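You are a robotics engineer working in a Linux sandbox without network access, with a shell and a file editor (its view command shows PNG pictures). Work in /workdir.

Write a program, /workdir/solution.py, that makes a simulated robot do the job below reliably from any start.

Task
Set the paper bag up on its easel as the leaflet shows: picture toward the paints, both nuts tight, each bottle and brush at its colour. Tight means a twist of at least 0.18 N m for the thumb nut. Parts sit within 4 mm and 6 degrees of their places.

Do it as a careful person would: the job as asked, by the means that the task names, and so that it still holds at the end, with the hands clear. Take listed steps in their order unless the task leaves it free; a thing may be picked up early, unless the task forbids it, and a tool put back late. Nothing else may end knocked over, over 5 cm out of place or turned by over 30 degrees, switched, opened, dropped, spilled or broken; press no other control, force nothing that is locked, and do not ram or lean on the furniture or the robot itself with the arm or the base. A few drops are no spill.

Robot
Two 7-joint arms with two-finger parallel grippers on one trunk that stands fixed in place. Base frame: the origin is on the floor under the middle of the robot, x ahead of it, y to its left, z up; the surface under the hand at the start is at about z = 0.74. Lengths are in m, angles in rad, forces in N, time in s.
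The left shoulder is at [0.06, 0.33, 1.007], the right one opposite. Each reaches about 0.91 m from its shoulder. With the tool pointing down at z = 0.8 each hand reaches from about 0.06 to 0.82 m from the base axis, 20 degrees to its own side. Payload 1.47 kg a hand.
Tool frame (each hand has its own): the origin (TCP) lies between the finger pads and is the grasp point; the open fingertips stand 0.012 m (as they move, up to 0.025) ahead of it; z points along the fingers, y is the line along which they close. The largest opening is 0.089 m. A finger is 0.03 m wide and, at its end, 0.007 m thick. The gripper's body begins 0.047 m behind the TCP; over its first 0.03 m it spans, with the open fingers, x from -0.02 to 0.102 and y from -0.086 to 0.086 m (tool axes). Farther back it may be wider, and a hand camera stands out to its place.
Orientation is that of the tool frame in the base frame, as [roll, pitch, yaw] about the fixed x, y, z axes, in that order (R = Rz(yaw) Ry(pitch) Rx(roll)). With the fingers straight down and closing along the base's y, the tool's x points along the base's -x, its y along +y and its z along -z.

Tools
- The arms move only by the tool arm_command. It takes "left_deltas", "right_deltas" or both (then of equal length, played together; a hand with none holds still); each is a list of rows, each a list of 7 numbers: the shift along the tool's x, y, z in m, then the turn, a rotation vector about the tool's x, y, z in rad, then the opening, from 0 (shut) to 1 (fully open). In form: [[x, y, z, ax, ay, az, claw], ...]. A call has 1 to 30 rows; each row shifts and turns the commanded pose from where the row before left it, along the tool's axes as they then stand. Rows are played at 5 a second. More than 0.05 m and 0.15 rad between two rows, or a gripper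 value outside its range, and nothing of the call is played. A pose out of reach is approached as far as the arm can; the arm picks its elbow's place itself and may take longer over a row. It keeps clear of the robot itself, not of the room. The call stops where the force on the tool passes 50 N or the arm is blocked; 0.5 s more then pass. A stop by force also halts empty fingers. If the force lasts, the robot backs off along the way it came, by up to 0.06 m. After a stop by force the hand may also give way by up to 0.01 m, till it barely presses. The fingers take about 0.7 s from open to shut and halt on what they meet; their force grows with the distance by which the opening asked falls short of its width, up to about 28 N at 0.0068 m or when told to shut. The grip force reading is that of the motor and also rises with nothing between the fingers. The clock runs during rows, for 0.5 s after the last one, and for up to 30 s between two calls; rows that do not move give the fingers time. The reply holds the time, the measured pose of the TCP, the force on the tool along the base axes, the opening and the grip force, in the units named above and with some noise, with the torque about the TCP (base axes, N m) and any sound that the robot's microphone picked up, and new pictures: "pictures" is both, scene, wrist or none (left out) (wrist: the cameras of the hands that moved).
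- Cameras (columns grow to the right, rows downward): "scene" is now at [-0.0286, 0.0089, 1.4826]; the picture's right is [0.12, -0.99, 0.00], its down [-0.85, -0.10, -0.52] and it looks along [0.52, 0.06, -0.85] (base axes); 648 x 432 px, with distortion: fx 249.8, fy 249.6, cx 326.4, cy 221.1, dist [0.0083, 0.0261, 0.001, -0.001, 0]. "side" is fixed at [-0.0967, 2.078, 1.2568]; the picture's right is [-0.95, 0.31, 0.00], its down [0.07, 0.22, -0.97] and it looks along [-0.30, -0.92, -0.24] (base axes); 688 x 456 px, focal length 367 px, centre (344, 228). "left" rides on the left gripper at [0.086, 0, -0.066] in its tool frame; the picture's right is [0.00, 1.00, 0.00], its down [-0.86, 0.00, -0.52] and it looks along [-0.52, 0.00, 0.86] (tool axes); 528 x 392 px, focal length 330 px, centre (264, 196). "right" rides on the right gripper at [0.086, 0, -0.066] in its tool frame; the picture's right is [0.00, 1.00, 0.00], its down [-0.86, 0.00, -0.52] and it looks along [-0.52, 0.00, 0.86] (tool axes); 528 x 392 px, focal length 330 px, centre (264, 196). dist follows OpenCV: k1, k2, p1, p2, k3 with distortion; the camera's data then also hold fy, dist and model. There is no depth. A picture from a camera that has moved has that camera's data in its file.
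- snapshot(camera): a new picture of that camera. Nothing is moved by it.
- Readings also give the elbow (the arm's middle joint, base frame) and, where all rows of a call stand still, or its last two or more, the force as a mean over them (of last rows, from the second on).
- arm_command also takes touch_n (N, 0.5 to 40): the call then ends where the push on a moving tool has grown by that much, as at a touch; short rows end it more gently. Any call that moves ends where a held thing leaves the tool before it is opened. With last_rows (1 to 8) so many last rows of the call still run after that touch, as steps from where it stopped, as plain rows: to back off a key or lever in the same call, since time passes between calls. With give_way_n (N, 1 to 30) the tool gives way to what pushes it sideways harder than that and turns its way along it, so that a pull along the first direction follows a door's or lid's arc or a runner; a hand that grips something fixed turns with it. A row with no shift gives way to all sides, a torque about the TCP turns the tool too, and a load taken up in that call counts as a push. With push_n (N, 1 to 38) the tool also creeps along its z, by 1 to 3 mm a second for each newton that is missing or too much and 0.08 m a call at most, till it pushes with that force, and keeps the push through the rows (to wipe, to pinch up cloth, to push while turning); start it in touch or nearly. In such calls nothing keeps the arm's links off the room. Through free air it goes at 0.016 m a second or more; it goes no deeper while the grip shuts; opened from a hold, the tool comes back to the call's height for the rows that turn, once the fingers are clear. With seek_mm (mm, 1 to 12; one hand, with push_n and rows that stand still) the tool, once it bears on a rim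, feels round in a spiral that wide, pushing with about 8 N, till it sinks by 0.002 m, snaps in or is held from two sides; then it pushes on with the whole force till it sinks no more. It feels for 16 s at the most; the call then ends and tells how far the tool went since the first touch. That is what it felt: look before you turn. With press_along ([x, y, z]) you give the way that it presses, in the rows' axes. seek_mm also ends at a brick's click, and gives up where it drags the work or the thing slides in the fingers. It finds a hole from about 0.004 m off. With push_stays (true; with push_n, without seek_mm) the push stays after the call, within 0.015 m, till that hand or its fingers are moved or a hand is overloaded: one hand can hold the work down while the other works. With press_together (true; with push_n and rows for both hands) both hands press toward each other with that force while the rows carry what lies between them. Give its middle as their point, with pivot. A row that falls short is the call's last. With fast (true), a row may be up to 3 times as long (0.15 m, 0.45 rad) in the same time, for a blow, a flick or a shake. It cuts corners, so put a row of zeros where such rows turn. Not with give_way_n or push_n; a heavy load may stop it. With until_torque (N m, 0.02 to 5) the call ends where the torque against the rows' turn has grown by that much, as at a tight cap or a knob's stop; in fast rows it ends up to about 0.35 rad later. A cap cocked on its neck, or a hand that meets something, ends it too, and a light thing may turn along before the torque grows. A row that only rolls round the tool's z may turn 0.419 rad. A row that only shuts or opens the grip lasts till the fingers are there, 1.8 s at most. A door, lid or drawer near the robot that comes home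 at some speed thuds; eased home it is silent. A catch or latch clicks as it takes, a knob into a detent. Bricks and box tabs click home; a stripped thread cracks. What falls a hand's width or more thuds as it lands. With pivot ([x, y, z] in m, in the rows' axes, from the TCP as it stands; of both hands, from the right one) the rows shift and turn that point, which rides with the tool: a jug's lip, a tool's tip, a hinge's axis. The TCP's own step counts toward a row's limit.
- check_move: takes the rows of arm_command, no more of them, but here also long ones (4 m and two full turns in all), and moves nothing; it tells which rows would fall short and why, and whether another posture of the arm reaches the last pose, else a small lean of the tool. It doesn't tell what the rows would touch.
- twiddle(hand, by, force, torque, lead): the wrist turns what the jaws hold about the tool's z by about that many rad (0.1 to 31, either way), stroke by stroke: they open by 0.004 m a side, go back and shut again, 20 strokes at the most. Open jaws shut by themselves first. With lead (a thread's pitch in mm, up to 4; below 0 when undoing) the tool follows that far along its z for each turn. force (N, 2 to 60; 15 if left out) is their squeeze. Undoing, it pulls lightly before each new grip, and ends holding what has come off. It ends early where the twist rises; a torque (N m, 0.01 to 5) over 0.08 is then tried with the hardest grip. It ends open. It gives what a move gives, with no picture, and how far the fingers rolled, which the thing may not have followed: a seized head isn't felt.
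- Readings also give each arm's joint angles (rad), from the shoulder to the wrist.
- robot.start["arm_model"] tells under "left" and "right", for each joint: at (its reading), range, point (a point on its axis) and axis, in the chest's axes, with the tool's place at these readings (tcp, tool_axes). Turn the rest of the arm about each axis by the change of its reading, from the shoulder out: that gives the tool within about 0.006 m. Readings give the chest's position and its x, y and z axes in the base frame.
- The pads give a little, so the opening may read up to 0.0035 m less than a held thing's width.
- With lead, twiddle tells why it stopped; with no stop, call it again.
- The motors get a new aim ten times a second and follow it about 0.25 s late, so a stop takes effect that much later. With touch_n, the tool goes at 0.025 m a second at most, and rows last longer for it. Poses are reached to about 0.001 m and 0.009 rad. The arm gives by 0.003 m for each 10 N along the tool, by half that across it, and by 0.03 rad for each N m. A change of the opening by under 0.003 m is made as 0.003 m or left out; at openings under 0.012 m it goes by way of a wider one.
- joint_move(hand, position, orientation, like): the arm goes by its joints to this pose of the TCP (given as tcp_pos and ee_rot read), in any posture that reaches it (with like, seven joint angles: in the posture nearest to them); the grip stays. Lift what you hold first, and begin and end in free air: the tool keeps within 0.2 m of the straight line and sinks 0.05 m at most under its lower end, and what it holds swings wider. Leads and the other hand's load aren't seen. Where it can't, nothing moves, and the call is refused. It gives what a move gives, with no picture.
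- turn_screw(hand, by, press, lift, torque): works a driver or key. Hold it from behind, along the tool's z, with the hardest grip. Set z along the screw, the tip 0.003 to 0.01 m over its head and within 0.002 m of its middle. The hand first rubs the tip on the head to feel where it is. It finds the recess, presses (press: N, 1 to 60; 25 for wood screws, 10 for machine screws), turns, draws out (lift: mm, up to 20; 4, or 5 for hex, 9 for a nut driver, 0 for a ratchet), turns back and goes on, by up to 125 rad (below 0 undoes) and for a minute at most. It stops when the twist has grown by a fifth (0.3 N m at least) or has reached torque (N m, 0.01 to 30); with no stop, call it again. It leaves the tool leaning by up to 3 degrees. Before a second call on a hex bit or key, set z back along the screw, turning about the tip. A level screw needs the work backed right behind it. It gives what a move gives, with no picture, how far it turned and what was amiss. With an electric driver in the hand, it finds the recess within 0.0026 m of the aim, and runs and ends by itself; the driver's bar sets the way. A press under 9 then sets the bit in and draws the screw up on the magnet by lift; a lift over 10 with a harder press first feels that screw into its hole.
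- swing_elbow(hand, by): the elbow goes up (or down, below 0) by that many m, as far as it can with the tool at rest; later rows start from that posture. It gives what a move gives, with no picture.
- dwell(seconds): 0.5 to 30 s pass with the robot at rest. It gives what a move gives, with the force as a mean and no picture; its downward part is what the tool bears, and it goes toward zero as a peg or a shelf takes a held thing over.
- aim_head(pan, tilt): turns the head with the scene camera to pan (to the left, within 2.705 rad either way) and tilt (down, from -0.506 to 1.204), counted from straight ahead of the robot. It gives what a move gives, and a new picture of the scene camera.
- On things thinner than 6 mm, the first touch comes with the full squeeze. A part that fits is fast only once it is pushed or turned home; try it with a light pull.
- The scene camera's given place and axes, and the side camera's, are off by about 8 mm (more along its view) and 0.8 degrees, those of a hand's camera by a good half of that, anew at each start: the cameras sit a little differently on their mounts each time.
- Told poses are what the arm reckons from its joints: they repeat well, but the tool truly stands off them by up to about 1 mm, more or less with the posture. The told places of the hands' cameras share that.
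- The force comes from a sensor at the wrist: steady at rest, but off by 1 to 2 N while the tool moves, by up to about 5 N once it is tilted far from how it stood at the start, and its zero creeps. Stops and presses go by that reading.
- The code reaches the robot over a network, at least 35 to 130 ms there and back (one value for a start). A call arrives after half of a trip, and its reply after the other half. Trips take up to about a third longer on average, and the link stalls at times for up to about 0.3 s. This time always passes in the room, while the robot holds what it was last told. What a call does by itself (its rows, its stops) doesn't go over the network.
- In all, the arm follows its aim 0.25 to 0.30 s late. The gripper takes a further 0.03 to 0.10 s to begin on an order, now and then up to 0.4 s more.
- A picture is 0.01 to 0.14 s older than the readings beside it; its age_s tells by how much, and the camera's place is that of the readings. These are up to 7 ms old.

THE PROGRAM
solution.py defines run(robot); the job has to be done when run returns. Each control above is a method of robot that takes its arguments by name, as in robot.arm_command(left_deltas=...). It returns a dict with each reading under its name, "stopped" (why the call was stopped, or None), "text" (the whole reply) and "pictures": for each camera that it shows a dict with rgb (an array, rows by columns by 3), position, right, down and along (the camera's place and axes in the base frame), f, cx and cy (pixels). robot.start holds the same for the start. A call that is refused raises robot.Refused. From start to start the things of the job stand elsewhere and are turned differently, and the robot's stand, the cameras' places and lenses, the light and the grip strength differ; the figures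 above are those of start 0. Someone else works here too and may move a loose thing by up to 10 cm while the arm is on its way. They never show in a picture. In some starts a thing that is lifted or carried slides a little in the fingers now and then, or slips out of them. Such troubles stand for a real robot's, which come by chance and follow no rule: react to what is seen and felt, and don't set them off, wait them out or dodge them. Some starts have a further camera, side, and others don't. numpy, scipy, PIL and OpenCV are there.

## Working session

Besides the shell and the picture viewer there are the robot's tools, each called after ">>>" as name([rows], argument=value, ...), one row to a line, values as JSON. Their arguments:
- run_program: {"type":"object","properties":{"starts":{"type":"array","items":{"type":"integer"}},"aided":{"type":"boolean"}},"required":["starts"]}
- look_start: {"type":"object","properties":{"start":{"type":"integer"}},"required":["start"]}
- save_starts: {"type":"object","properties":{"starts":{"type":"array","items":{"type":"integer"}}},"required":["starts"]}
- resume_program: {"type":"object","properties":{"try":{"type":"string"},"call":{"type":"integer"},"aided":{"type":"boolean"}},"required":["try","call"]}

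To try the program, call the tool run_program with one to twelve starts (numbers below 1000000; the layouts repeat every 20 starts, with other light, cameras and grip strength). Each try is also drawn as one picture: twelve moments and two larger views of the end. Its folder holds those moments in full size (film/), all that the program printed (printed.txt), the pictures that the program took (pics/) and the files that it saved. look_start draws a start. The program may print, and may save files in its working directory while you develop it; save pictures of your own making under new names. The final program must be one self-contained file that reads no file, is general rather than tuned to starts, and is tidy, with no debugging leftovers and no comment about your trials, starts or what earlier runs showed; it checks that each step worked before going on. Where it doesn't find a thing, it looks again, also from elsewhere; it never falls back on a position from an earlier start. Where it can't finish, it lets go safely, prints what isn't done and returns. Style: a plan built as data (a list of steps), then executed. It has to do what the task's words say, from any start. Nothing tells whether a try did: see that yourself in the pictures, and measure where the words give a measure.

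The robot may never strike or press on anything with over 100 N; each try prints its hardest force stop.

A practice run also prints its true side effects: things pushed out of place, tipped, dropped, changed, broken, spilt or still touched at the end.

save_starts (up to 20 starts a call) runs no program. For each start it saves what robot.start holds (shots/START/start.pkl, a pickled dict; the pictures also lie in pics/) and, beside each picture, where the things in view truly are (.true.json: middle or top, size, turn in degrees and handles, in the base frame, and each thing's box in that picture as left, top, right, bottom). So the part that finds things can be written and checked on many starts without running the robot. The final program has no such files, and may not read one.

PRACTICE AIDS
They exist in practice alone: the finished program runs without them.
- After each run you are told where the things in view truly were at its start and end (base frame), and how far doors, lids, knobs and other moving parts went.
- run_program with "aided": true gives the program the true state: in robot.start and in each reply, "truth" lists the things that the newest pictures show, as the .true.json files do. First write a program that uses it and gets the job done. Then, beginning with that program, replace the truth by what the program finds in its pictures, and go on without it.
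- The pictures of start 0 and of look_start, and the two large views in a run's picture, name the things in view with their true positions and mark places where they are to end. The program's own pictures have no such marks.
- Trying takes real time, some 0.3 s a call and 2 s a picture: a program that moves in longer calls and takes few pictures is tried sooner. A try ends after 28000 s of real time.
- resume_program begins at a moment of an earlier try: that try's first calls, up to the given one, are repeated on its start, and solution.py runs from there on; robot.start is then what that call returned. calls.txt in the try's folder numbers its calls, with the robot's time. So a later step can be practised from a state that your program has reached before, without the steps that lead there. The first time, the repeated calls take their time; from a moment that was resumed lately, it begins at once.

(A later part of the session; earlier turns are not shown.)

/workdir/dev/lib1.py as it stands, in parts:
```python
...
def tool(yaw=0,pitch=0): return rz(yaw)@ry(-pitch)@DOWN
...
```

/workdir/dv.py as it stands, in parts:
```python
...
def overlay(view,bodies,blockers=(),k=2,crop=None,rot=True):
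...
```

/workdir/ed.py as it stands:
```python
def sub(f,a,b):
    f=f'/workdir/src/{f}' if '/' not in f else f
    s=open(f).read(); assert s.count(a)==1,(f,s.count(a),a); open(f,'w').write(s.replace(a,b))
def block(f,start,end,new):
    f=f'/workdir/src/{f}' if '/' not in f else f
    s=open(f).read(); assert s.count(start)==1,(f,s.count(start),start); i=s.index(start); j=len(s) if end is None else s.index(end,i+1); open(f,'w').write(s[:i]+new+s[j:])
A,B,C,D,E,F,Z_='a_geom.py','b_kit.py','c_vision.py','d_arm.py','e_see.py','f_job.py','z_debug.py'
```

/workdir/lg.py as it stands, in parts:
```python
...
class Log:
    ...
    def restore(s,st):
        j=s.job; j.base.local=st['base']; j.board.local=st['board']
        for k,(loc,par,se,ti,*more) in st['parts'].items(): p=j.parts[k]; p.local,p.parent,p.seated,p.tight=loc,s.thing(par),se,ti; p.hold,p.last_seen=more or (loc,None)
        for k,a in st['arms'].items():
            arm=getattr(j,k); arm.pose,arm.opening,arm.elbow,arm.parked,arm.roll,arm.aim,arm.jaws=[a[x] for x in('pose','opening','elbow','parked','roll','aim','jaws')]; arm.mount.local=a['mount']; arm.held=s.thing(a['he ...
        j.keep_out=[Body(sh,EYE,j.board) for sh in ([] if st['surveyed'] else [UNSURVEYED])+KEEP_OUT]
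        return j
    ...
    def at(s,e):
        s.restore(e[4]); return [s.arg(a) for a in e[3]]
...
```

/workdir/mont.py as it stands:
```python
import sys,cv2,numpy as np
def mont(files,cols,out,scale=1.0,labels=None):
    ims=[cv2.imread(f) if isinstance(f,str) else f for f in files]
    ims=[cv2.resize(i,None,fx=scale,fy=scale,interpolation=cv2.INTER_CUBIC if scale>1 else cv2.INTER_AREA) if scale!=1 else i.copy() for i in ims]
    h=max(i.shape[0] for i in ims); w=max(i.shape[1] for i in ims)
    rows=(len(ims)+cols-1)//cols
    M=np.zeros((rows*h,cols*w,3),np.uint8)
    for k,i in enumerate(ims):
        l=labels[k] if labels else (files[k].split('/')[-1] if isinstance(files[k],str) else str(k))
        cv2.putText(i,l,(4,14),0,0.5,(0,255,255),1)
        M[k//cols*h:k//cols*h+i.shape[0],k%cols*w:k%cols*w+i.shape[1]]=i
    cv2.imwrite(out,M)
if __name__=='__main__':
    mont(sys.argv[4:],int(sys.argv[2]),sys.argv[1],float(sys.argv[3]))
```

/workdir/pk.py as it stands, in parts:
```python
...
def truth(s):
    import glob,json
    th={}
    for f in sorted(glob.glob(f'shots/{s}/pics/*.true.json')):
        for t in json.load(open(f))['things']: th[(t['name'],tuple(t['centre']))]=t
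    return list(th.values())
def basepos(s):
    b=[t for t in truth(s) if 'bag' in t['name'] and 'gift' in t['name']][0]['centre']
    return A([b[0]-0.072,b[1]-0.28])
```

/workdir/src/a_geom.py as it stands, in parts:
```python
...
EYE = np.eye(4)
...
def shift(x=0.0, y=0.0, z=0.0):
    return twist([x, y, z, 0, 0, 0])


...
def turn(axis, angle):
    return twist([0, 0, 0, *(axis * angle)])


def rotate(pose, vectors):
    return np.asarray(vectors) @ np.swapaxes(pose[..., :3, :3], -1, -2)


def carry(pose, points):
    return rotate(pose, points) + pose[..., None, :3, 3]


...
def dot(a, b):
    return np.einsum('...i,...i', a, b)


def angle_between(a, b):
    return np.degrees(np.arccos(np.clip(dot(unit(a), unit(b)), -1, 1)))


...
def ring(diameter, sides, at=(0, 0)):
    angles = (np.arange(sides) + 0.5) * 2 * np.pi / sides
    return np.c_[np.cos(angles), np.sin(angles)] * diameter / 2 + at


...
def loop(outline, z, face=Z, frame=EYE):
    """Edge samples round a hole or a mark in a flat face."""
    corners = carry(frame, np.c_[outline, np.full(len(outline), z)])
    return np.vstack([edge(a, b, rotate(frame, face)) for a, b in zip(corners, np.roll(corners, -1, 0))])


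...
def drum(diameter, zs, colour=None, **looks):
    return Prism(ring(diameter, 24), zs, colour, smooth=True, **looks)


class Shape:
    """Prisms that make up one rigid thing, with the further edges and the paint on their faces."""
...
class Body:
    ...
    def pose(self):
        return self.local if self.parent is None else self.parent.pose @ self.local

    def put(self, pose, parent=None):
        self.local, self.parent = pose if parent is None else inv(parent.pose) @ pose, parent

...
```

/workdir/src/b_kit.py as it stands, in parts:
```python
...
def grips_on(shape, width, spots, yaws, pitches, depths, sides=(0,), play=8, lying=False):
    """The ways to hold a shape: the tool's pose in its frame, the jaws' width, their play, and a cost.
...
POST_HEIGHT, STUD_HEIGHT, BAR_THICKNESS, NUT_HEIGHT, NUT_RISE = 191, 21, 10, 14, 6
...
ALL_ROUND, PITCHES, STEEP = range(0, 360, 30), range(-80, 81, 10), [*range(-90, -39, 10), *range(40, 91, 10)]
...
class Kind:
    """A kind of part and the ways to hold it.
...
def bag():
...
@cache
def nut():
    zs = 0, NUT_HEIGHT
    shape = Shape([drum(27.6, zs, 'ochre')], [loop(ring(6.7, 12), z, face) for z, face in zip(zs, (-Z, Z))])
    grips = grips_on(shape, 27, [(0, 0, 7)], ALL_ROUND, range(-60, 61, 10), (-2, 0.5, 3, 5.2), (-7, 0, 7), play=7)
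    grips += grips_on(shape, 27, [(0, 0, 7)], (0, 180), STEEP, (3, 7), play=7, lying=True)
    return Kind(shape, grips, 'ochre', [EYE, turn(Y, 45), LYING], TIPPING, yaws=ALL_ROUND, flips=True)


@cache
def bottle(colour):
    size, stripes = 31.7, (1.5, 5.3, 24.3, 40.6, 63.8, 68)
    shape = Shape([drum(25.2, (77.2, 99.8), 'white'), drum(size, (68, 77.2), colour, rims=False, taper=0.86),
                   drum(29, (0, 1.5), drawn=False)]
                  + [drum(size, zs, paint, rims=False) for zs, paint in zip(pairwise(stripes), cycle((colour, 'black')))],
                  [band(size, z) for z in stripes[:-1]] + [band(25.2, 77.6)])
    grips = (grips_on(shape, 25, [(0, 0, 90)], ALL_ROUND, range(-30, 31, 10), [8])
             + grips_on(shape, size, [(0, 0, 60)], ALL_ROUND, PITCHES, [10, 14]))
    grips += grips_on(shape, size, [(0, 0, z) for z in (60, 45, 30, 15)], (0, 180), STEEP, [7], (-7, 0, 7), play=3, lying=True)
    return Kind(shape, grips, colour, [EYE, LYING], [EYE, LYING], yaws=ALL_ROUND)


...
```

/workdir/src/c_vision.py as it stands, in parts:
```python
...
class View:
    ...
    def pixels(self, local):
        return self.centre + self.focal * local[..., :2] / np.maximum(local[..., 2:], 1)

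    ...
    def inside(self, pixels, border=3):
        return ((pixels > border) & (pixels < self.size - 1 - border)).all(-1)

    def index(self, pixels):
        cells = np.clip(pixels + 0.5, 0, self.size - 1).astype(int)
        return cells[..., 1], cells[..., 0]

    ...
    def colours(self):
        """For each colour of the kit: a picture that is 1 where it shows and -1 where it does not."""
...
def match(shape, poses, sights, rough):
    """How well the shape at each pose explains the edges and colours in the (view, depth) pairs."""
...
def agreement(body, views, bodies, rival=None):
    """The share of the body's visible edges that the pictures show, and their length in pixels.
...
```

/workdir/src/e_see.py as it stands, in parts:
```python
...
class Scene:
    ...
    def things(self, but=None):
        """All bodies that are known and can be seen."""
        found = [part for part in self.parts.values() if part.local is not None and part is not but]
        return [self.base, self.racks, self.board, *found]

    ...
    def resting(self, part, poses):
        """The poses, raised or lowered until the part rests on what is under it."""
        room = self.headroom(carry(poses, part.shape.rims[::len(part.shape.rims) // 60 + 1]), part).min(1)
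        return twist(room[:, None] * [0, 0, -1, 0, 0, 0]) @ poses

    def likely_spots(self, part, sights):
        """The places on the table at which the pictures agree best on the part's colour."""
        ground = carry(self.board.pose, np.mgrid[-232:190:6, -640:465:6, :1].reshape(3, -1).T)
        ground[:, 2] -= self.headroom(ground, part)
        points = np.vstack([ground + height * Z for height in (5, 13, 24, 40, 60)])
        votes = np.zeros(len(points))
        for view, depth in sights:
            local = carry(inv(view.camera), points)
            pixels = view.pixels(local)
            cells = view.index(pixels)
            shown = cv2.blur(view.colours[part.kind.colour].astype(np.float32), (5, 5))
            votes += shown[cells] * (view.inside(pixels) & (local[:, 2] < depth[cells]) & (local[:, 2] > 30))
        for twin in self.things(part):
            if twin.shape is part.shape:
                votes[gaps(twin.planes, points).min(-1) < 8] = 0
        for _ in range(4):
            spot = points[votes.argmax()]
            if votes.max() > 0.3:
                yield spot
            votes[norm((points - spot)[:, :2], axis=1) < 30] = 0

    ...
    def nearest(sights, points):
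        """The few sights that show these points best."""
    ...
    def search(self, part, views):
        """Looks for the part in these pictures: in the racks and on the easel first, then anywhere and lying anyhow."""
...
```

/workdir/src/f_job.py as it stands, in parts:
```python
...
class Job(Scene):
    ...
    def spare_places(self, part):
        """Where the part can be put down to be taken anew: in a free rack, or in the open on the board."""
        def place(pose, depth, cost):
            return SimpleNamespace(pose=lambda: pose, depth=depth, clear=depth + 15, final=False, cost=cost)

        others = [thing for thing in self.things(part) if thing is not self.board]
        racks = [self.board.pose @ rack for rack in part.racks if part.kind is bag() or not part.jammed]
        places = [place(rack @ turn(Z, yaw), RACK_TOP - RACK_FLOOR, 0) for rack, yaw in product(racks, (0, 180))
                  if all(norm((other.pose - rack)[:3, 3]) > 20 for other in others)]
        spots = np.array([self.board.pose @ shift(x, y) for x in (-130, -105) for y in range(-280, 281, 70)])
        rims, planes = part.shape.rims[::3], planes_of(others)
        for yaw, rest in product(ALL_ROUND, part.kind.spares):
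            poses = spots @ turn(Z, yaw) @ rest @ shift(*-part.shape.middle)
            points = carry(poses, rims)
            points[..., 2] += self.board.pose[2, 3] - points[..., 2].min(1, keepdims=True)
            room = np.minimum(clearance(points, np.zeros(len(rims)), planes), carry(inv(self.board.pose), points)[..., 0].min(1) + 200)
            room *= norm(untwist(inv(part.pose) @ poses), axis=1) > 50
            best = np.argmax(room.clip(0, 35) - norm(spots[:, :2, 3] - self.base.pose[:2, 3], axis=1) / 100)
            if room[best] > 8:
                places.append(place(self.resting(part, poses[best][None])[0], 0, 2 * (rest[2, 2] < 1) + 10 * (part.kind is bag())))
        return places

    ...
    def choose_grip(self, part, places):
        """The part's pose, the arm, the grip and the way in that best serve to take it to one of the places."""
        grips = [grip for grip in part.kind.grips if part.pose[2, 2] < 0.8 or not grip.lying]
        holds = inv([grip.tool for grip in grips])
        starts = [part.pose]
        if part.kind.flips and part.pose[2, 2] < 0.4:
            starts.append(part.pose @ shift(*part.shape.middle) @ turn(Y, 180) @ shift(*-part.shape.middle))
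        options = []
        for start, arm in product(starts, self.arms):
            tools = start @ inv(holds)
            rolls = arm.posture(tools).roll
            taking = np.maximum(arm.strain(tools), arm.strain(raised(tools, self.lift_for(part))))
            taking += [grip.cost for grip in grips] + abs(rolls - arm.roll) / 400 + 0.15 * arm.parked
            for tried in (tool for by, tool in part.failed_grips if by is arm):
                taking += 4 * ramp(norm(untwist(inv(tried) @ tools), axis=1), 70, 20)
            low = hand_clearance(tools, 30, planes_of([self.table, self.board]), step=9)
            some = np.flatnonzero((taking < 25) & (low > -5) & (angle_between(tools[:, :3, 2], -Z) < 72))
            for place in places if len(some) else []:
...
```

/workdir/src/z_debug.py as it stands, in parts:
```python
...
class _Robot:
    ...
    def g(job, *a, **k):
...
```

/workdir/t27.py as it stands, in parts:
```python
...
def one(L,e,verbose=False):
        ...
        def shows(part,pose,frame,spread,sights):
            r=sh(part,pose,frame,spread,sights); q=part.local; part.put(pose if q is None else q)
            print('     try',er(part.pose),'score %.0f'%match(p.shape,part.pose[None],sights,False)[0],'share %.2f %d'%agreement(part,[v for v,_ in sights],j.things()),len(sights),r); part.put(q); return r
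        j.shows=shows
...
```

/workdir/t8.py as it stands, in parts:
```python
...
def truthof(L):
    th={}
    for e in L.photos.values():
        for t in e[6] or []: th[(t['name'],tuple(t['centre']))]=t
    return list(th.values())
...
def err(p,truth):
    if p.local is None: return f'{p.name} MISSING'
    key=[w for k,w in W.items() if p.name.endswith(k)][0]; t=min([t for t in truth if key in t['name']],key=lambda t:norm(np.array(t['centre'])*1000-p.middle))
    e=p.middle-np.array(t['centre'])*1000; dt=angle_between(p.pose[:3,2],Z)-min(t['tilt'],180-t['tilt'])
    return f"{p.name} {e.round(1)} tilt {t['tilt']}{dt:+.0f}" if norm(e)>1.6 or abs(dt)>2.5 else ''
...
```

```bash
cd /workdir && cat dv.py mock.py; cat t29.py t30.py; ls -la v | tail -20; ls shots
```

```text
"""dev helpers: load the sources, draw overlays"""
import pickle,glob,sys,time,cv2,numpy as np
from mont import mont
import pk
np.set_printoptions(suppress=True,linewidth=200,precision=2)
for f in sorted(glob.glob('/workdir/src/[a-y]_*.py')): exec(compile(open(f).read(),f,'exec'))
def overlay(view,bodies,blockers=(),k=2,crop=None,rot=True):
    im=cv2.resize(view.rgb[:,:,::-1].copy(),None,fx=k,fy=k,interpolation=cv2.INTER_CUBIC)
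    for b in bodies:
        if b.pose is None: continue
        e=edge_offsets(b,view,[x for x in [*bodies,*blockers] if x.pose is not None],2)
        for p,o,s in zip(view.pixels(e.local),e.offset,e.strength):
            c=(0,255,0) if abs(o)<0.6 and s>0.2 else (0,255,255) if abs(o)<1.2 and s>0.2 else (255,0,255)
            cv2.circle(im,tuple(np.round(((p+.5)*k-.5)*8).astype(int)),6,c,-1,cv2.LINE_AA,3)
    if crop is not None:
        c=((view.project(np.array([crop[0]]))[0]+.5)*k).astype(int); h=crop[1]
        c=np.clip(c,h,np.array(im.shape[1::-1])-h); im=im[c[1]-h:c[1]+h,c[0]-h:c[0]+h]
    return cv2.rotate(im,cv2.ROTATE_180) if rot else im
"""kinematic mock with truth for perception: checks planning on all layouts"""
from dv import *
import dv
class Refused(Exception): pass
class Mock:
    Refused=Refused
    def __init__(s,n):
        s.start=pk.start(n); s.n=n; s.time=0; s.calls=0; s.T={};s.o={};s.q={}
        for side in('left','right'):
            a=Arm(s,side); s.T[side]=a.pose; s.o[side]=a.opening; s.q[side]=a.joints
        s.model={side:Arm(s,side) for side in s.T}; s.width=None; s.turned=0; s.limit=set(); s.ymin=0; s.swings=0; s.jm=0; s.j2=0
    def reply(s,stopped=None):
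        r={'stopped':stopped,'text':stopped or ''}
        for side,T in s.T.items():
            at=s.model[side].posture(T)
            r.update({side+'_tcp_pos':T[:3,3]/1000,side+'_ee_rot':Rotation.from_matrix(T[:3,:3]).as_euler('xyz'),side+'_opening':s.o[side]/1000,side+'_elbow':s.model[side].links(s.q[side])[0][3]/1000,side+'_wrist_force':[0,0,0],side+'_joint angles':np.radians(s.q[side])})
        return r
    def arm_command(s,**k):
        side='left' if 'left_deltas' in k else 'right'; rows=np.array(k[side+'_deltas']); assert 1<=len(rows)<=30
        lim=3 if k.get('fast') else 1
        assert norm(rows[:,:3],axis=1).max()<=0.05*lim and norm(rows[:,3:6],axis=1).max()<=0.15*lim and 0<=rows[:,6].min() and rows[:,6].max()<=1,rows
        s.calls+=1; s.time+=0.7+0.2*len(rows); stop=None
        for r in rows:
            s.move(side,s.T[side]@twist([*r[:3]*1000,*np.degrees(r[3:6])])); s.o[side]=r[6]*89 if r[6]>0 else s.width-1
            if 'until_torque' in k:
                s.turned+=np.degrees(norm(r[3:6]))
                if s.turned>2200: stop='the torque grew; now the measured'; break
        return s.reply(stop)
    def check_move(s,**k): return {'text':'ok'}
    def jac(s,side):
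        p,ax,T=s.model[side].links(s.q[side]); p=np.r_[p,T[None,:3,3]]; return np.r_[np.radians(np.cross(ax,p[7]-p[:7])).T,ax.T],p
    def move(s,side,G):
        for b in between(s.T[side],G,8,2):
            J,p=s.jac(side); a=s.model[side]; R=np.eye(3)
            for ax,d in zip(a.axes,s.q[side]-a.rest): R=R@cv2.Rodrigues(ax*np.radians(d))[0]
            R=R@a.pose[:3,:3]; e=np.r_[b[:3,3]-p[7],np.degrees(cv2.Rodrigues(b[:3,:3]@R.T)[0][:,0])]; r=a.ranges; W=np.ones(7)
            for _ in range(2):
                dq=W*(np.linalg.pinv(J*W,1e-3)@e); W=W*~((s.q[side]+dq<r[:,0])|(s.q[side]+dq>r[:,1]))
            s.q[side]=s.q[side]+dq; s.T[side]=b; s.j2=max(s.j2,abs(s.q[side][2]))
            r=s.model[side].ranges
            if s.q[side][3]<30 and not s.limit: print('   STRAIGHT',side,s.q[side].round(),desc(s.model[side],b),b[:3,3].round(),[f.name for f in __import__('traceback').extract_stack()[4:-2]])
            if ((s.q[side]<r[:,0]).any() or (s.q[side]>r[:,1]).any()) and not s.limit: print('   LIMIT',side,s.q[side].round(),desc(s.model[side],b),b[:3,3].round(),[f.name for f in __import__('traceback').extract_stack()[4:-2]])
            if (s.q[side]<r[:,0]).any() or (s.q[side]>r[:,1]).any(): s.limit.add((side,int(np.argmax((s.q[side]<r[:,0])|(s.q[side]>r[:,1])))))
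            if side=='right': s.ymin=min(s.ymin,p[3,1])
    def joint_move(s,hand,position,orientation,like):
        s.q[hand]=np.degrees(like); s.time+=2.5; s.jm+=1; return s.reply()
    def swing_elbow(s,hand,by):
        z0=s.jac(hand)[1][3,2]
        for _ in range(25):
            J,p=s.jac(hand); nul=np.linalg.svd(J)[2][-1]; z=[s.model[hand].links(s.q[hand]+k*nul*0.7)[0][3,2] for k in(-1,0,1)]
            if np.argmax(z)==1: break
            s.q[hand]=s.q[hand]+(np.argmax(z)-1)*nul*0.7
        s.swings+=1; s.time+=3; return s.reply()
def true_poses(n):
    B=shift(*pk.basepos(n)*1000,749); out={}; nuts=['left nut','right nut']
    for t in pk.truth(n):
        c=np.array(t['centre'])*1000
        if 'slotted' in t['name']: out['bar']=shift(*c)@turn(Z,t['yaw']+90)@shift(z=-5)
        if 'bottle' in t['name']: out['red bottle' if 'red' in t['name'] else 'green bottle']=shift(*c)@(turn(Z,-90)@turn(Y,90) if t['tilt']>45 else EYE)@shift(z=-50)
        if 'nut' in t['name'] and nuts: out[nuts.pop(0)]=shift(*c)@turn(Z,180 if t['tilt']<80 else t['yaw']+90)@turn(Y,t['tilt'])@shift(z=-7)
    return B,out
def desc(arm,T):
    at=arm.posture(T); return f"{arm.side[0]} tilt {angle_between(T[:3,2],-Z):.0f} cam {np.round((T[:3,:3]@X),1)} slack {at.slack:.0f} roll {at.roll:.0f} bend {at.bend:.0f}"
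def go(n,verbose=True):
    robot=Mock(n); B,poses=true_poses(n)
    class J(Job):
        def photo(s,arm=None): return SimpleNamespace(told=EYE,camera=EYE)
        def find_easel(s): s.base.put(B); s.board.put(B)
        def survey(s,side):
            arm=getattr(s,side); s.park(s.other(arm))
            for spot,d,yaw,slant in [((0,0),270,y,sl) for y,sl in ((0, 38), (90, 12), (180, 0), (270, 32))]+[((-60,arm.sign*290),340,y,sl) for y,sl in((270, 5), (90, 25), (20, 38))]:
                s.look_over(arm,spot,d,yaw,slant)
                if verbose>1: print('  look',desc(arm,arm.pose),arm.pose[:3,3].round(),round(robot.time))
        def take_stock(s):
            for p in s.parts.values():
                if p.racks: p.put(B@p.racks[0])
                elif p.name in poses: p.put(poses[p.name])
                else: p.put(B@shift(-140,-150-60*('left' in p.name))); print('  made up',p.name)
            s.keep_out=s.keep_out[1:]
        def resight(s,p,v): return True
        def gauge(s,*a): return True
        def find(s,part,near=None): part.put(part.last)
        def let_go(s,arm,e):
            p=arm.held; Job.let_go(s,arm,e); p.last=s.resting(p,levelled(p.pose)[None])[0] if p.kind.flips and not e else raised(p.pose,3.2); p.put(p.last,p.parent)
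        def pick(s,part,pose,arm,grip,back):
            part.put(pose); robot.width=grip.width; print(f'  {part.name}: pick',desc(arm,part.pose@grip.tool),'at',carry(grip.tool,[0,0,fingertip(grip.width)])[0].round(),'w',grip.width,'back',back[:3,3].round(),f'{time.time()-t0:.0f}s'); Job.pick(s,part,pose,arm,grip,back)
        def lower_into(s,arm,place):
            p=arm.held; hid=s.placing_strain(arm,p,p.local[None],place)[0]-max(arm.strain(place.pose()@inv(p.local)),arm.strain(raised(place.pose()@inv(p.local),place.clear+p.slide)))
            print('      place',desc(arm,raised(place.pose()@inv(p.local),place.clear)),'final' if place.final else 'SPARE','HIDDEN' if hid>1 else '',round(float(s.placing_room(p,p.local,arm.opening+1,place)),1)); s.hid=hid>1; Job.lower_into(s,arm,place)
        def watch(s,arm,place): Job.watch(s,arm,place); h=s.other(arm); print(f"      watch {arm.held.name}",'NONE' if h.parked else '',desc(h,h.pose),'along',(h.pose@LENS)[:3,2].round(1))
        def choose_grip(s,part,places):
            t=time.time(); r=Job.choose_grip(s,part,places); return r
        def choose_stroke(s,part):
            r=Job.choose_stroke(s,part); robot.turned=0; robot.width=27; print('      stroke',desc(r[0],r[1]),r[2]); return r
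    for st in PLAN: st.action=getattr(J,st.action.__name__)
    dv.Job=J; t0=time.time(); run(robot); dv.Job=Job
    print('start',n,'robot time',round(robot.time),'calls',robot.calls,'cpu',round(time.time()-t0),'swings',robot.swings,'jm',robot.jm,'j2',round(robot.j2),'limits',robot.limit,'elbow y rel',round(robot.ymin-B[1,3]))
if __name__=='__main__':
    for n in map(int,sys.argv[2:]): print('=== start',n,pk.basepos(n)); go(n,int(sys.argv[1]))
from lg import *
L=Log('016_start126'); ims=[]
for n in (68,69,70,71):
    v=L.view(n); j=L.restore(L.photos[n][5]); p=j.parts['left nut']; c=j.base.pose@shift(35,73.5,218)
    px=v.project(c[None,:3,3])[0].astype(int); im=v.rgb[max(px[1]-45,0):px[1]+45,max(px[0]-45,0):px[0]+45,::-1]; ims.append(cv2.resize(im,(360,360),interpolation=cv2.INTER_CUBIC))
mont(ims,4,'v/a.png',labels=['']*4)
for n in range(300,324):
    e=L.calls[n]; r=e[4]
    if e[2]=='arm_command': print(n,len(e[3]['left_deltas']),e[3].get('until_torque'),round(r['left_opening']*1000,1),np.array(r['left_ft_torque']),np.array(r['left_tcp_pos'])*1000,np.degrees(r['left_ee_rot']).round(1))
from lg import *
L=Log('016_start126'); vs=[L.view(n) for n in (69,70,71,73,74,75)]; j=L.restore(L.photos[75][5]); p=j.parts['left nut']
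res=[]
for d,h,D in product((14,15,16),(3,4,5),(26.8,27.6)):
    sh=Shape([drum(D,(h,14),'ochre'),drum(d,(0,h),'ochre')],[loop(ring(6.7,12),z,f) for z,f in ((0,-Z),(14,Z))])
    p.shape=sh; p.put(j.base.pose@shift(35,73.5,225)@turn(Y,180),j.base)
    for v in vs: v.local=EYE
    adjust(vs,[j.base,j.parts['bar'],p],{p:(p.pose,(1,1,1,.5,.5,.1))},j.things(),dict.fromkeys(vs,VIEW_PLAY))
    res.append((round(agreement(p,vs,j.things())[0],3),d,h,D,untwist(inv(j.base.pose)@p.pose)[:3].round(1)))
for r in sorted(res,key=lambda r:-r[0])[:6]: print(r)
total 8784
drwxr-xr-x 2 agent agent    4096 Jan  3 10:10 .
drwxr-xr-x 9 agent agent    4096 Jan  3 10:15 ..
-rw-r--r-- 1 agent agent  537012 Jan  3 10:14 a.png
-rw-r--r-- 1 agent agent 2334380 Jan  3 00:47 b.png
-rw-r--r-- 1 agent agent   13339 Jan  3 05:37 m1.txt
-rw-r--r-- 1 agent agent   13397 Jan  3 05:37 m2.txt
-rw-r--r-- 1 agent agent    7009 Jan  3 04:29 o1.txt
-rw-r--r-- 1 agent agent    5375 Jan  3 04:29 o2.txt
-rw-r--r-- 1 agent agent 3096806 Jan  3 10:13 s2.png
-rw-r--r-- 1 agent agent 2955470 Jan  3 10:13 s4.png
-rw-r--r-- 1 agent agent    2565 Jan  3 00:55 t1.pkl
0
1
10
11
12
13
14
15
16
17
18
19
2
3
4
5
6
7
8
9
```

View /workdir/v/a.png

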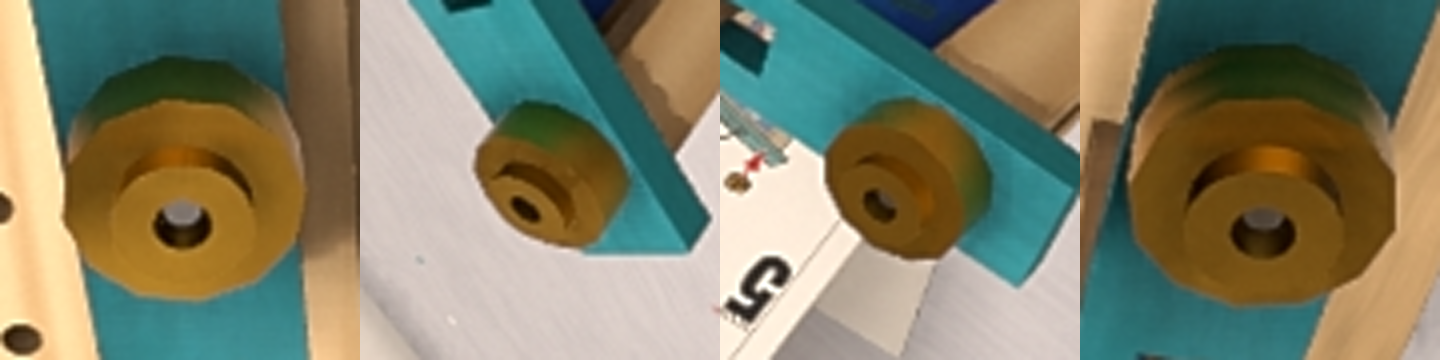

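```bash
cd /workdir && cat pk.py; python - <<'E'
import pk,numpy as np
for n in range(20):
    b=np.array(pk.basepos(n))*1000
    print(n,b.round(),[( (np.array(t['centre'])*1000-np.r_[b,749]).round().tolist(),t['tilt'],t['yaw']) for t in pk.truth(n) if 'nut' in t['name']])
print([t for t in pk.truth(0) if 'nut' in t['name']][0])
E
```

```text
import pickle,cv2,numpy as np,sys
from mont import mont
def load(run,name):
    r=pickle.load(open(f'runs/{run}/{name}.pkl','rb'))
    return list(r['pictures'].values())[0]
def show(run,names,cols=3,scale=1.25,out='v/a.png'):
    mont([cv2.rotate(load(run,n)['rgb'][:,:,::-1].copy(),cv2.ROTATE_180) for n in names],cols,out,scale,names)
A=np.array
def proj(pic,P):
    P=np.asarray(P,float); d=P-pic['position']
    z=d@pic['along']; x=d@pic['right']/z; y=d@pic['down']/z
    if 'dist' in pic:
        k1,k2,p1,p2,k3=pic['dist']; r2=x*x+y*y; s=1+k1*r2+k2*r2**2+k3*r2**3
        x,y=x*s+2*p1*x*y+p2*(r2+2*x*x),y*s+p1*(r2+2*y*y)+2*p2*x*y
    return np.stack([pic['cx']+pic['f']*x,pic['cy']+pic.get('fy',pic['f'])*y],-1)
def ortho(pic,c,sx,sy,z,res):
    xs=c[0]+sx/2-(np.arange(int(sx/res))+.5)*res; ys=c[1]+sy/2-(np.arange(int(sy/res))+.5)*res
    X,Y=np.meshgrid(xs,ys,indexing='ij'); uv=proj(pic,np.stack([X,Y,np.full_like(X,z)],-1)).astype(np.float32)
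    return cv2.remap(pic['rgb'][:,:,::-1].copy(),uv[...,0]-.5,uv[...,1]-.5,cv2.INTER_CUBIC)
def start(s): return pickle.load(open(f'shots/{s}/start.pkl','rb'))
def truth(s):
    import glob,json
    th={}
    for f in sorted(glob.glob(f'shots/{s}/pics/*.true.json')):
        for t in json.load(open(f))['things']: th[(t['name'],tuple(t['centre']))]=t
    return list(th.values())
def basepos(s):
    b=[t for t in truth(s) if 'bag' in t['name'] and 'gift' in t['name']][0]['centre']
    return A([b[0]-0.072,b[1]-0.28])
0 [428.  46.] [([-110.0, -258.0, 7.0], 0, -132.0), ([-199.0, -311.0, 4.0], 90, 98.0)]
1 [ 578. -104.] [([-58.0, -178.0, 7.0], 0, -106.0), ([-123.0, -336.0, 7.0], 0, 165.0)]
2 [ 528. -104.] [([-81.0, -247.0, 7.0], 0, -46.0), ([-107.0, -327.0, 7.0], 0, -130.0)]
3 [528.  46.] [([-192.0, -262.0, 3.0], 47, -159.0), ([-150.0, -368.0, 7.0], 0, -4.0)]
4 [ 528. -104.] [([-93.0, -206.0, 7.0], 0, -77.0), ([-176.0, -310.0, 7.0], 0, 99.0)]
5 [578.  46.] [([-163.0, -204.0, 7.0], 0, -117.0), ([-135.0, -347.0, 7.0], 0, -38.0)]
6 [578.  -4.] [([-180.0, -278.0, 7.0], 0, 48.0), ([-177.0, -363.0, 7.0], 0, -138.0)]
7 [678. -54.] [([-118.0, -194.0, 7.0], 0, 152.0), ([-105.0, -319.0, 7.0], 0, 127.0)]
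8 [628. -54.] [([-192.0, -234.0, 3.0], 44, 86.0), ([-156.0, -387.0, 7.0], 0, 141.0)]
9 [ 478. -104.] [([-157.0, -212.0, 7.0], 0, 111.0), ([-150.0, -317.0, 7.0], 0, -38.0)]
10 [528.  46.] [([-194.0, -320.0, 4.0], 54, -65.0), ([-177.0, -375.0, 7.0], 0, -16.0)]
11 [478. -54.] [([-180.0, -274.0, 7.0], 0, -157.0), ([-153.0, -344.0, 7.0], 0, 90.0)]
12 [478.  46.] [([-180.0, -163.0, 7.0], 0, 68.0), ([-178.0, -351.0, 7.0], 0, 106.0)]
13 [628.  -4.] [([-176.0, -180.0, 7.0], 0, 147.0), ([-134.0, -349.0, 7.0], 0, 98.0)]
14 [478.  -4.] [([-130.0, -220.0, 7.0], 0, -90.0), ([-145.0, -358.0, 7.0], 0, -175.0)]
15 [ 628. -104.] [([-165.0, -204.0, 7.0], 0, 16.0), ([-129.0, -252.0, 7.0], 0, 113.0)]
16 [528.  -4.] [([-107.0, -199.0, 7.0], 0, -143.0), ([-192.0, -357.0, 3.0], 48, -105.0)]
17 [478.  46.] [([-180.0, -141.0, 7.0], 0, 13.0), ([-196.0, -278.0, 4.0], 90, 91.0)]
18 [578.  96.] [([-178.0, -294.0, 7.0], 0, 72.0), ([-90.0, -380.0, 7.0], 0, 6.0)]
19 [628.  -4.] [([-150.0, -163.0, 7.0], 0, -31.0), ([-174.0, -288.0, 7.0], 0, 145.0)]
{'name': 'thumb nut', 'centre': [0.318, -0.212, 0.756], 'size': [0.028, 0.028, 0.014], 'yaw': -132.0, 'tilt': 0, 'foot_top_z': [0.749, 0.763]}
```

```bash
cd /workdir && cp -r src dev/src_017pre && cat > /tmp/e1.py <<'E'
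from ed import *
block(B,"@cache\ndef nut():","@cache\ndef bottle",'''@cache
def nut():
    collar, middle = 4, [(0, 0, 7)]
    shape = Shape([drum(27.6, (collar, NUT_HEIGHT), 'ochre'), drum(16, (0, collar), 'ochre')],
                  [loop(ring(6.7, 12), 0, -Z), loop(ring(6.7, 12), NUT_HEIGHT)])
    grips = grips_on(shape, 27, middle, ALL_ROUND, range(-60, 61, 10), (-2, 0.5, 3, 5.2), (-7, 0, 7), play=7)
    grips += grips_on(shape, 27, middle, (0, 180), range(70, 291, 10), (-2, 0.5, 3, 5.2), (-7, 0, 7), play=7)
    rests, spares = ([turn(Y, tilt) for tilt in tilts] for tilts in ((0, 45, 90, 135, 180), (0, 30, 55, 90, 100, 180)))
    return Kind(shape, grips, 'ochre', rests, spares, yaws=ALL_ROUND, lookalikes=[shift(z=NUT_HEIGHT + collar) @ turn(Y, 180)])


''')
sub(F,"places.append(place(self.resting(part, poses[best][None])[0], 0, 2 * (rest[2, 2] < 1) + 10 * (part.kind is bag())))",
"cost = angle_between(rest[:3, 2], Z) / 15 + 6 * (part.kind is bag())\n                places.append(place(self.resting(part, poses[best][None])[0], 0, cost))")
sub(F,'''            starts.append(part.pose @ shift(*part.shape.middle) @ turn(Y, 180) @ shift(*-part.shape.middle))
''','''            starts.append(part.pose @ shift(*part.shape.middle) @ turn(Y, 180) @ shift(*-part.shape.middle))
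        if part.kind.round and part.pose[2, 2] < -0.95:
            starts = [part.pose @ turn(Z, yaw) for yaw in range(0, 180, 30)]
''')
sub(F,"        for _ in range(4):\n            if part.local is None:","        for _ in range(5):\n            if part.local is None:")
E
PYTHONPATH=. python /tmp/e1.py && python - <<'E'
from dv import *
k=nut(); print(len(k.grips), k.size, k.shape.middle)
import collections
c=collections.Counter(round(float(angle_between(g.tool[:3,2],-Z))) for g in k.grips); print(sorted(c.items()))
E
ls runs | head -60 | tr '\n' ' '; (time python t8.py 015_start100 015_start103 015_start116 015_start117) 2>&1 | tail -12 & (python t8.py 015_start101 015_start107 015_start112 015_start118 ) ; wait
```

```text
2114 [27.36 27.36 14.  ] [ 0. -0.  7.]
[(0, 144), (10, 280), (20, 288), (30, 288), (40, 280), (50, 248), (60, 240), (70, 36), (80, 36), (90, 36), (100, 36), (110, 36), (120, 30), (130, 28), (140, 24), (150, 24), (160, 24), (170, 24), (180, 12)]
002_start11 003_start16 004_start16 005_start16 006_start12 006_start2 006_start22 007_start12 008_start12 009_start12 010_start0 010_start1 010_start10 010_start13 010_start16 010_start17 010_start18 010_start3 010_start4 010_start5 010_start7 010_start8 011_start0 011_start1 011_start10 011_start16 011_start17 011_start18 011_start3 011_start7 011_start8 012_start0 012_start12 012_start18 012_start3 012_start7 013_start12 014_start12 015_start100 015_start101 015_start103 015_start107 015_start112 015_start116 015_start117 015_start118 016_start120 016_start121 016_start122 016_start124 016_start125 016_start126 016_start129 016_start131 015_start101 71s [-0.13 -0.25  0.08] ['red bottle [ 0.3  0.5 -1.6] tilt 0+0', 'green bottle [-0.4  0.4 -1.6] tilt 0+0']
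015_start107 77s [ 0.23 -0.2   0.09] ['red bottle [ 0.9  0.2 -1.6] tilt 0+0', 'green bottle [ 0.4 -0.  -1.6] tilt 0+0']
015_start112 81s [ 0.2   0.67 -0.35] ['red bottle [-0.9  0.4 -1.6] tilt 0+0', 'green bottle [-1.5  0.7 -1.6] tilt 0+0', 'black brush [-1.   1.3 -0. ] tilt 0+0', 'blue brush [-1.   1.3 -0. ] tilt 0+0']
015_start100 72s [ 0.13 -0.1   0.14] ['red bottle [ 0.5 -0.4 -1.6] tilt 0+0', 'green bottle [ 0.4  0.3 -1.6] tilt 0+0']
015_start103 77s [ 0.51  0.36 -0.26] ['bar [-312.  -321.1   -9.9] tilt 0+49', 'right nut [-1.3  1.4  0. ] tilt 47+0', 'red bottle [-0.7  1.4 -1.6] tilt 0+0', 'green bottle [-0.7  1.4 -1.6] tilt 0+0', 'black brush [-0.6  1.7  0. ] tilt 0+0', 'blue brush [-0.8  1.7 -0. ] tilt 0+0']
015_start116 78s [0.04 0.09 0.08] ['right nut [-2.5  1.1  2.9] tilt 47+83', 'red bottle [ 0.3  1.1 -1.6] tilt 0+0', 'green bottle [ 0.3  1.2 -1.6] tilt 0+0']
015_start117 79s [-0.28 -0.17  0.05] ['red bottle [ 0.6 -0.3 -1.6] tilt 0+0', 'green bottle [ 0.2 -0.  -1.6] tilt 0+0']

real	6m9.020s
user	5m17.023s
sys	0m3.173s
015_start118 81s [ 0.4  -0.33 -0.02] ['green bottle [ 0.6  1.2 -1.6] tilt 0+0']
```

```bash
cd /workdir && cat > t31.py <<'E'
"""one part's search in the survey pictures, with the others known"""
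from t8 import *
def prep(run):
    L=Log(run); e=L.vis[0]; part,views=L.at(e); j=L.job
    e2=[e for e in L.vis if e[2]=='resight'][0]; L.restore(e2[4]); return L,j,views
def colour(part,sights):
    out=[]
    for view,depth in sights:
        tc=inv(view.camera)@part.pose; n=d=0
        for colour,skin in part.shape.skins:
            local=carry(tc,skin[:,:3]); px=view.pixels(local); cells=view.index(px); a=np.maximum(-dot(rotate(tc,skin[:,3:6]),local),0)*skin[:,6]*view.focal**2/local[:,2].clip(40)**3*(view.inside(px)&(local[:,2]<depth[cells]+4))
            n+=a@view.colours[colour][cells].astype(float); d+=a.sum()
        if d>1: out.append((view.n,round(n/d,2),round(d)))
    return out
if __name__=='__main__':
  ims=[]
  for a in sys.argv[1:]:
    run,name=a.split(':'); L,j,views=prep(run); p=j.parts[name.replace('_',' ')]; truth=truthof(L); sh=j.shows
    def shows(part,pose,frame,spread,sights):
        r=sh(part,pose,frame,spread,sights); q=part.local; part.put(pose if q is None else q)
        print('     try',err(part,truth),'score %.0f'%match(p.shape,part.pose[None],sights,False)[0],'flipped %.0f'%match(p.shape,(part.pose@(p.kind.lookalikes or [EYE])[0])[None],sights,False)[0],'share %.2f %d'%agreement(part,[v for v,_ in j.nearest(sights,carry(pose,part.shape.rims))],j.things()),r,colour(part,sights)); part.put(q); return r
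    j.shows=shows; ok=j.search(p,views); print(a,ok,err(p,truth),flush=True)
    if ok:
        for v,_ in j.nearest([(v,v.depth(j.things(p))) for v in views],carry(p.pose,p.shape.rims)):
            k=6 if 'nut' in name else 1; ims.append(cv2.resize(overlay(v,[p],j.things(p),k=k,crop=(p.middle,180)),(360,360)))
  mont(ims,4,'v/a.png',labels=['']*len(ims))
E
python t31.py 015_start103:bar 015_start116:right_nut 015_start117:right_nut 015_start100:right_nut
```

```text
     try bar [-312.6 -324.1  -13.8] tilt 0+131 score 270 flipped 270 share 0.64 1525 True [(3, np.float64(-1.0), 2465), (5, np.float64(-1.0), 1209), (6, np.float64(-1.0), 466), (10, np.float64(-1.0), 2289), (12, np.float64(-1.0), 1522), (13, np.float64(-1.0), 542)]
015_start103:bar True bar [-312.6 -324.1  -10.5] tilt 0+49
     try right nut [-2.5  1.1  2. ] tilt 47+83 score 182 flipped 164 share 0.67 409 True [(5, np.float64(-1.0), 9), (13, np.float64(0.04), 513), (14, np.float64(-0.12), 352), (15, np.float64(0.68), 765)]
015_start116:right_nut True right nut [-2.5  1.1  2.9] tilt 47+83
     try  score 166 flipped 152 share 0.77 422 True [(4, np.float64(0.19), 45), (5, np.float64(-1.0), 82), (13, np.float64(0.05), 478), (14, np.float64(0.24), 512), (15, np.float64(-0.26), 482)]
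015_start117:right_nut True 
     try  score 200 flipped 155 share 0.79 489 True [(5, np.float64(-0.44), 217), (13, np.float64(0.0), 443), (14, np.float64(0.23), 464), (15, np.float64(-0.12), 456)]
015_start100:right_nut True 
```

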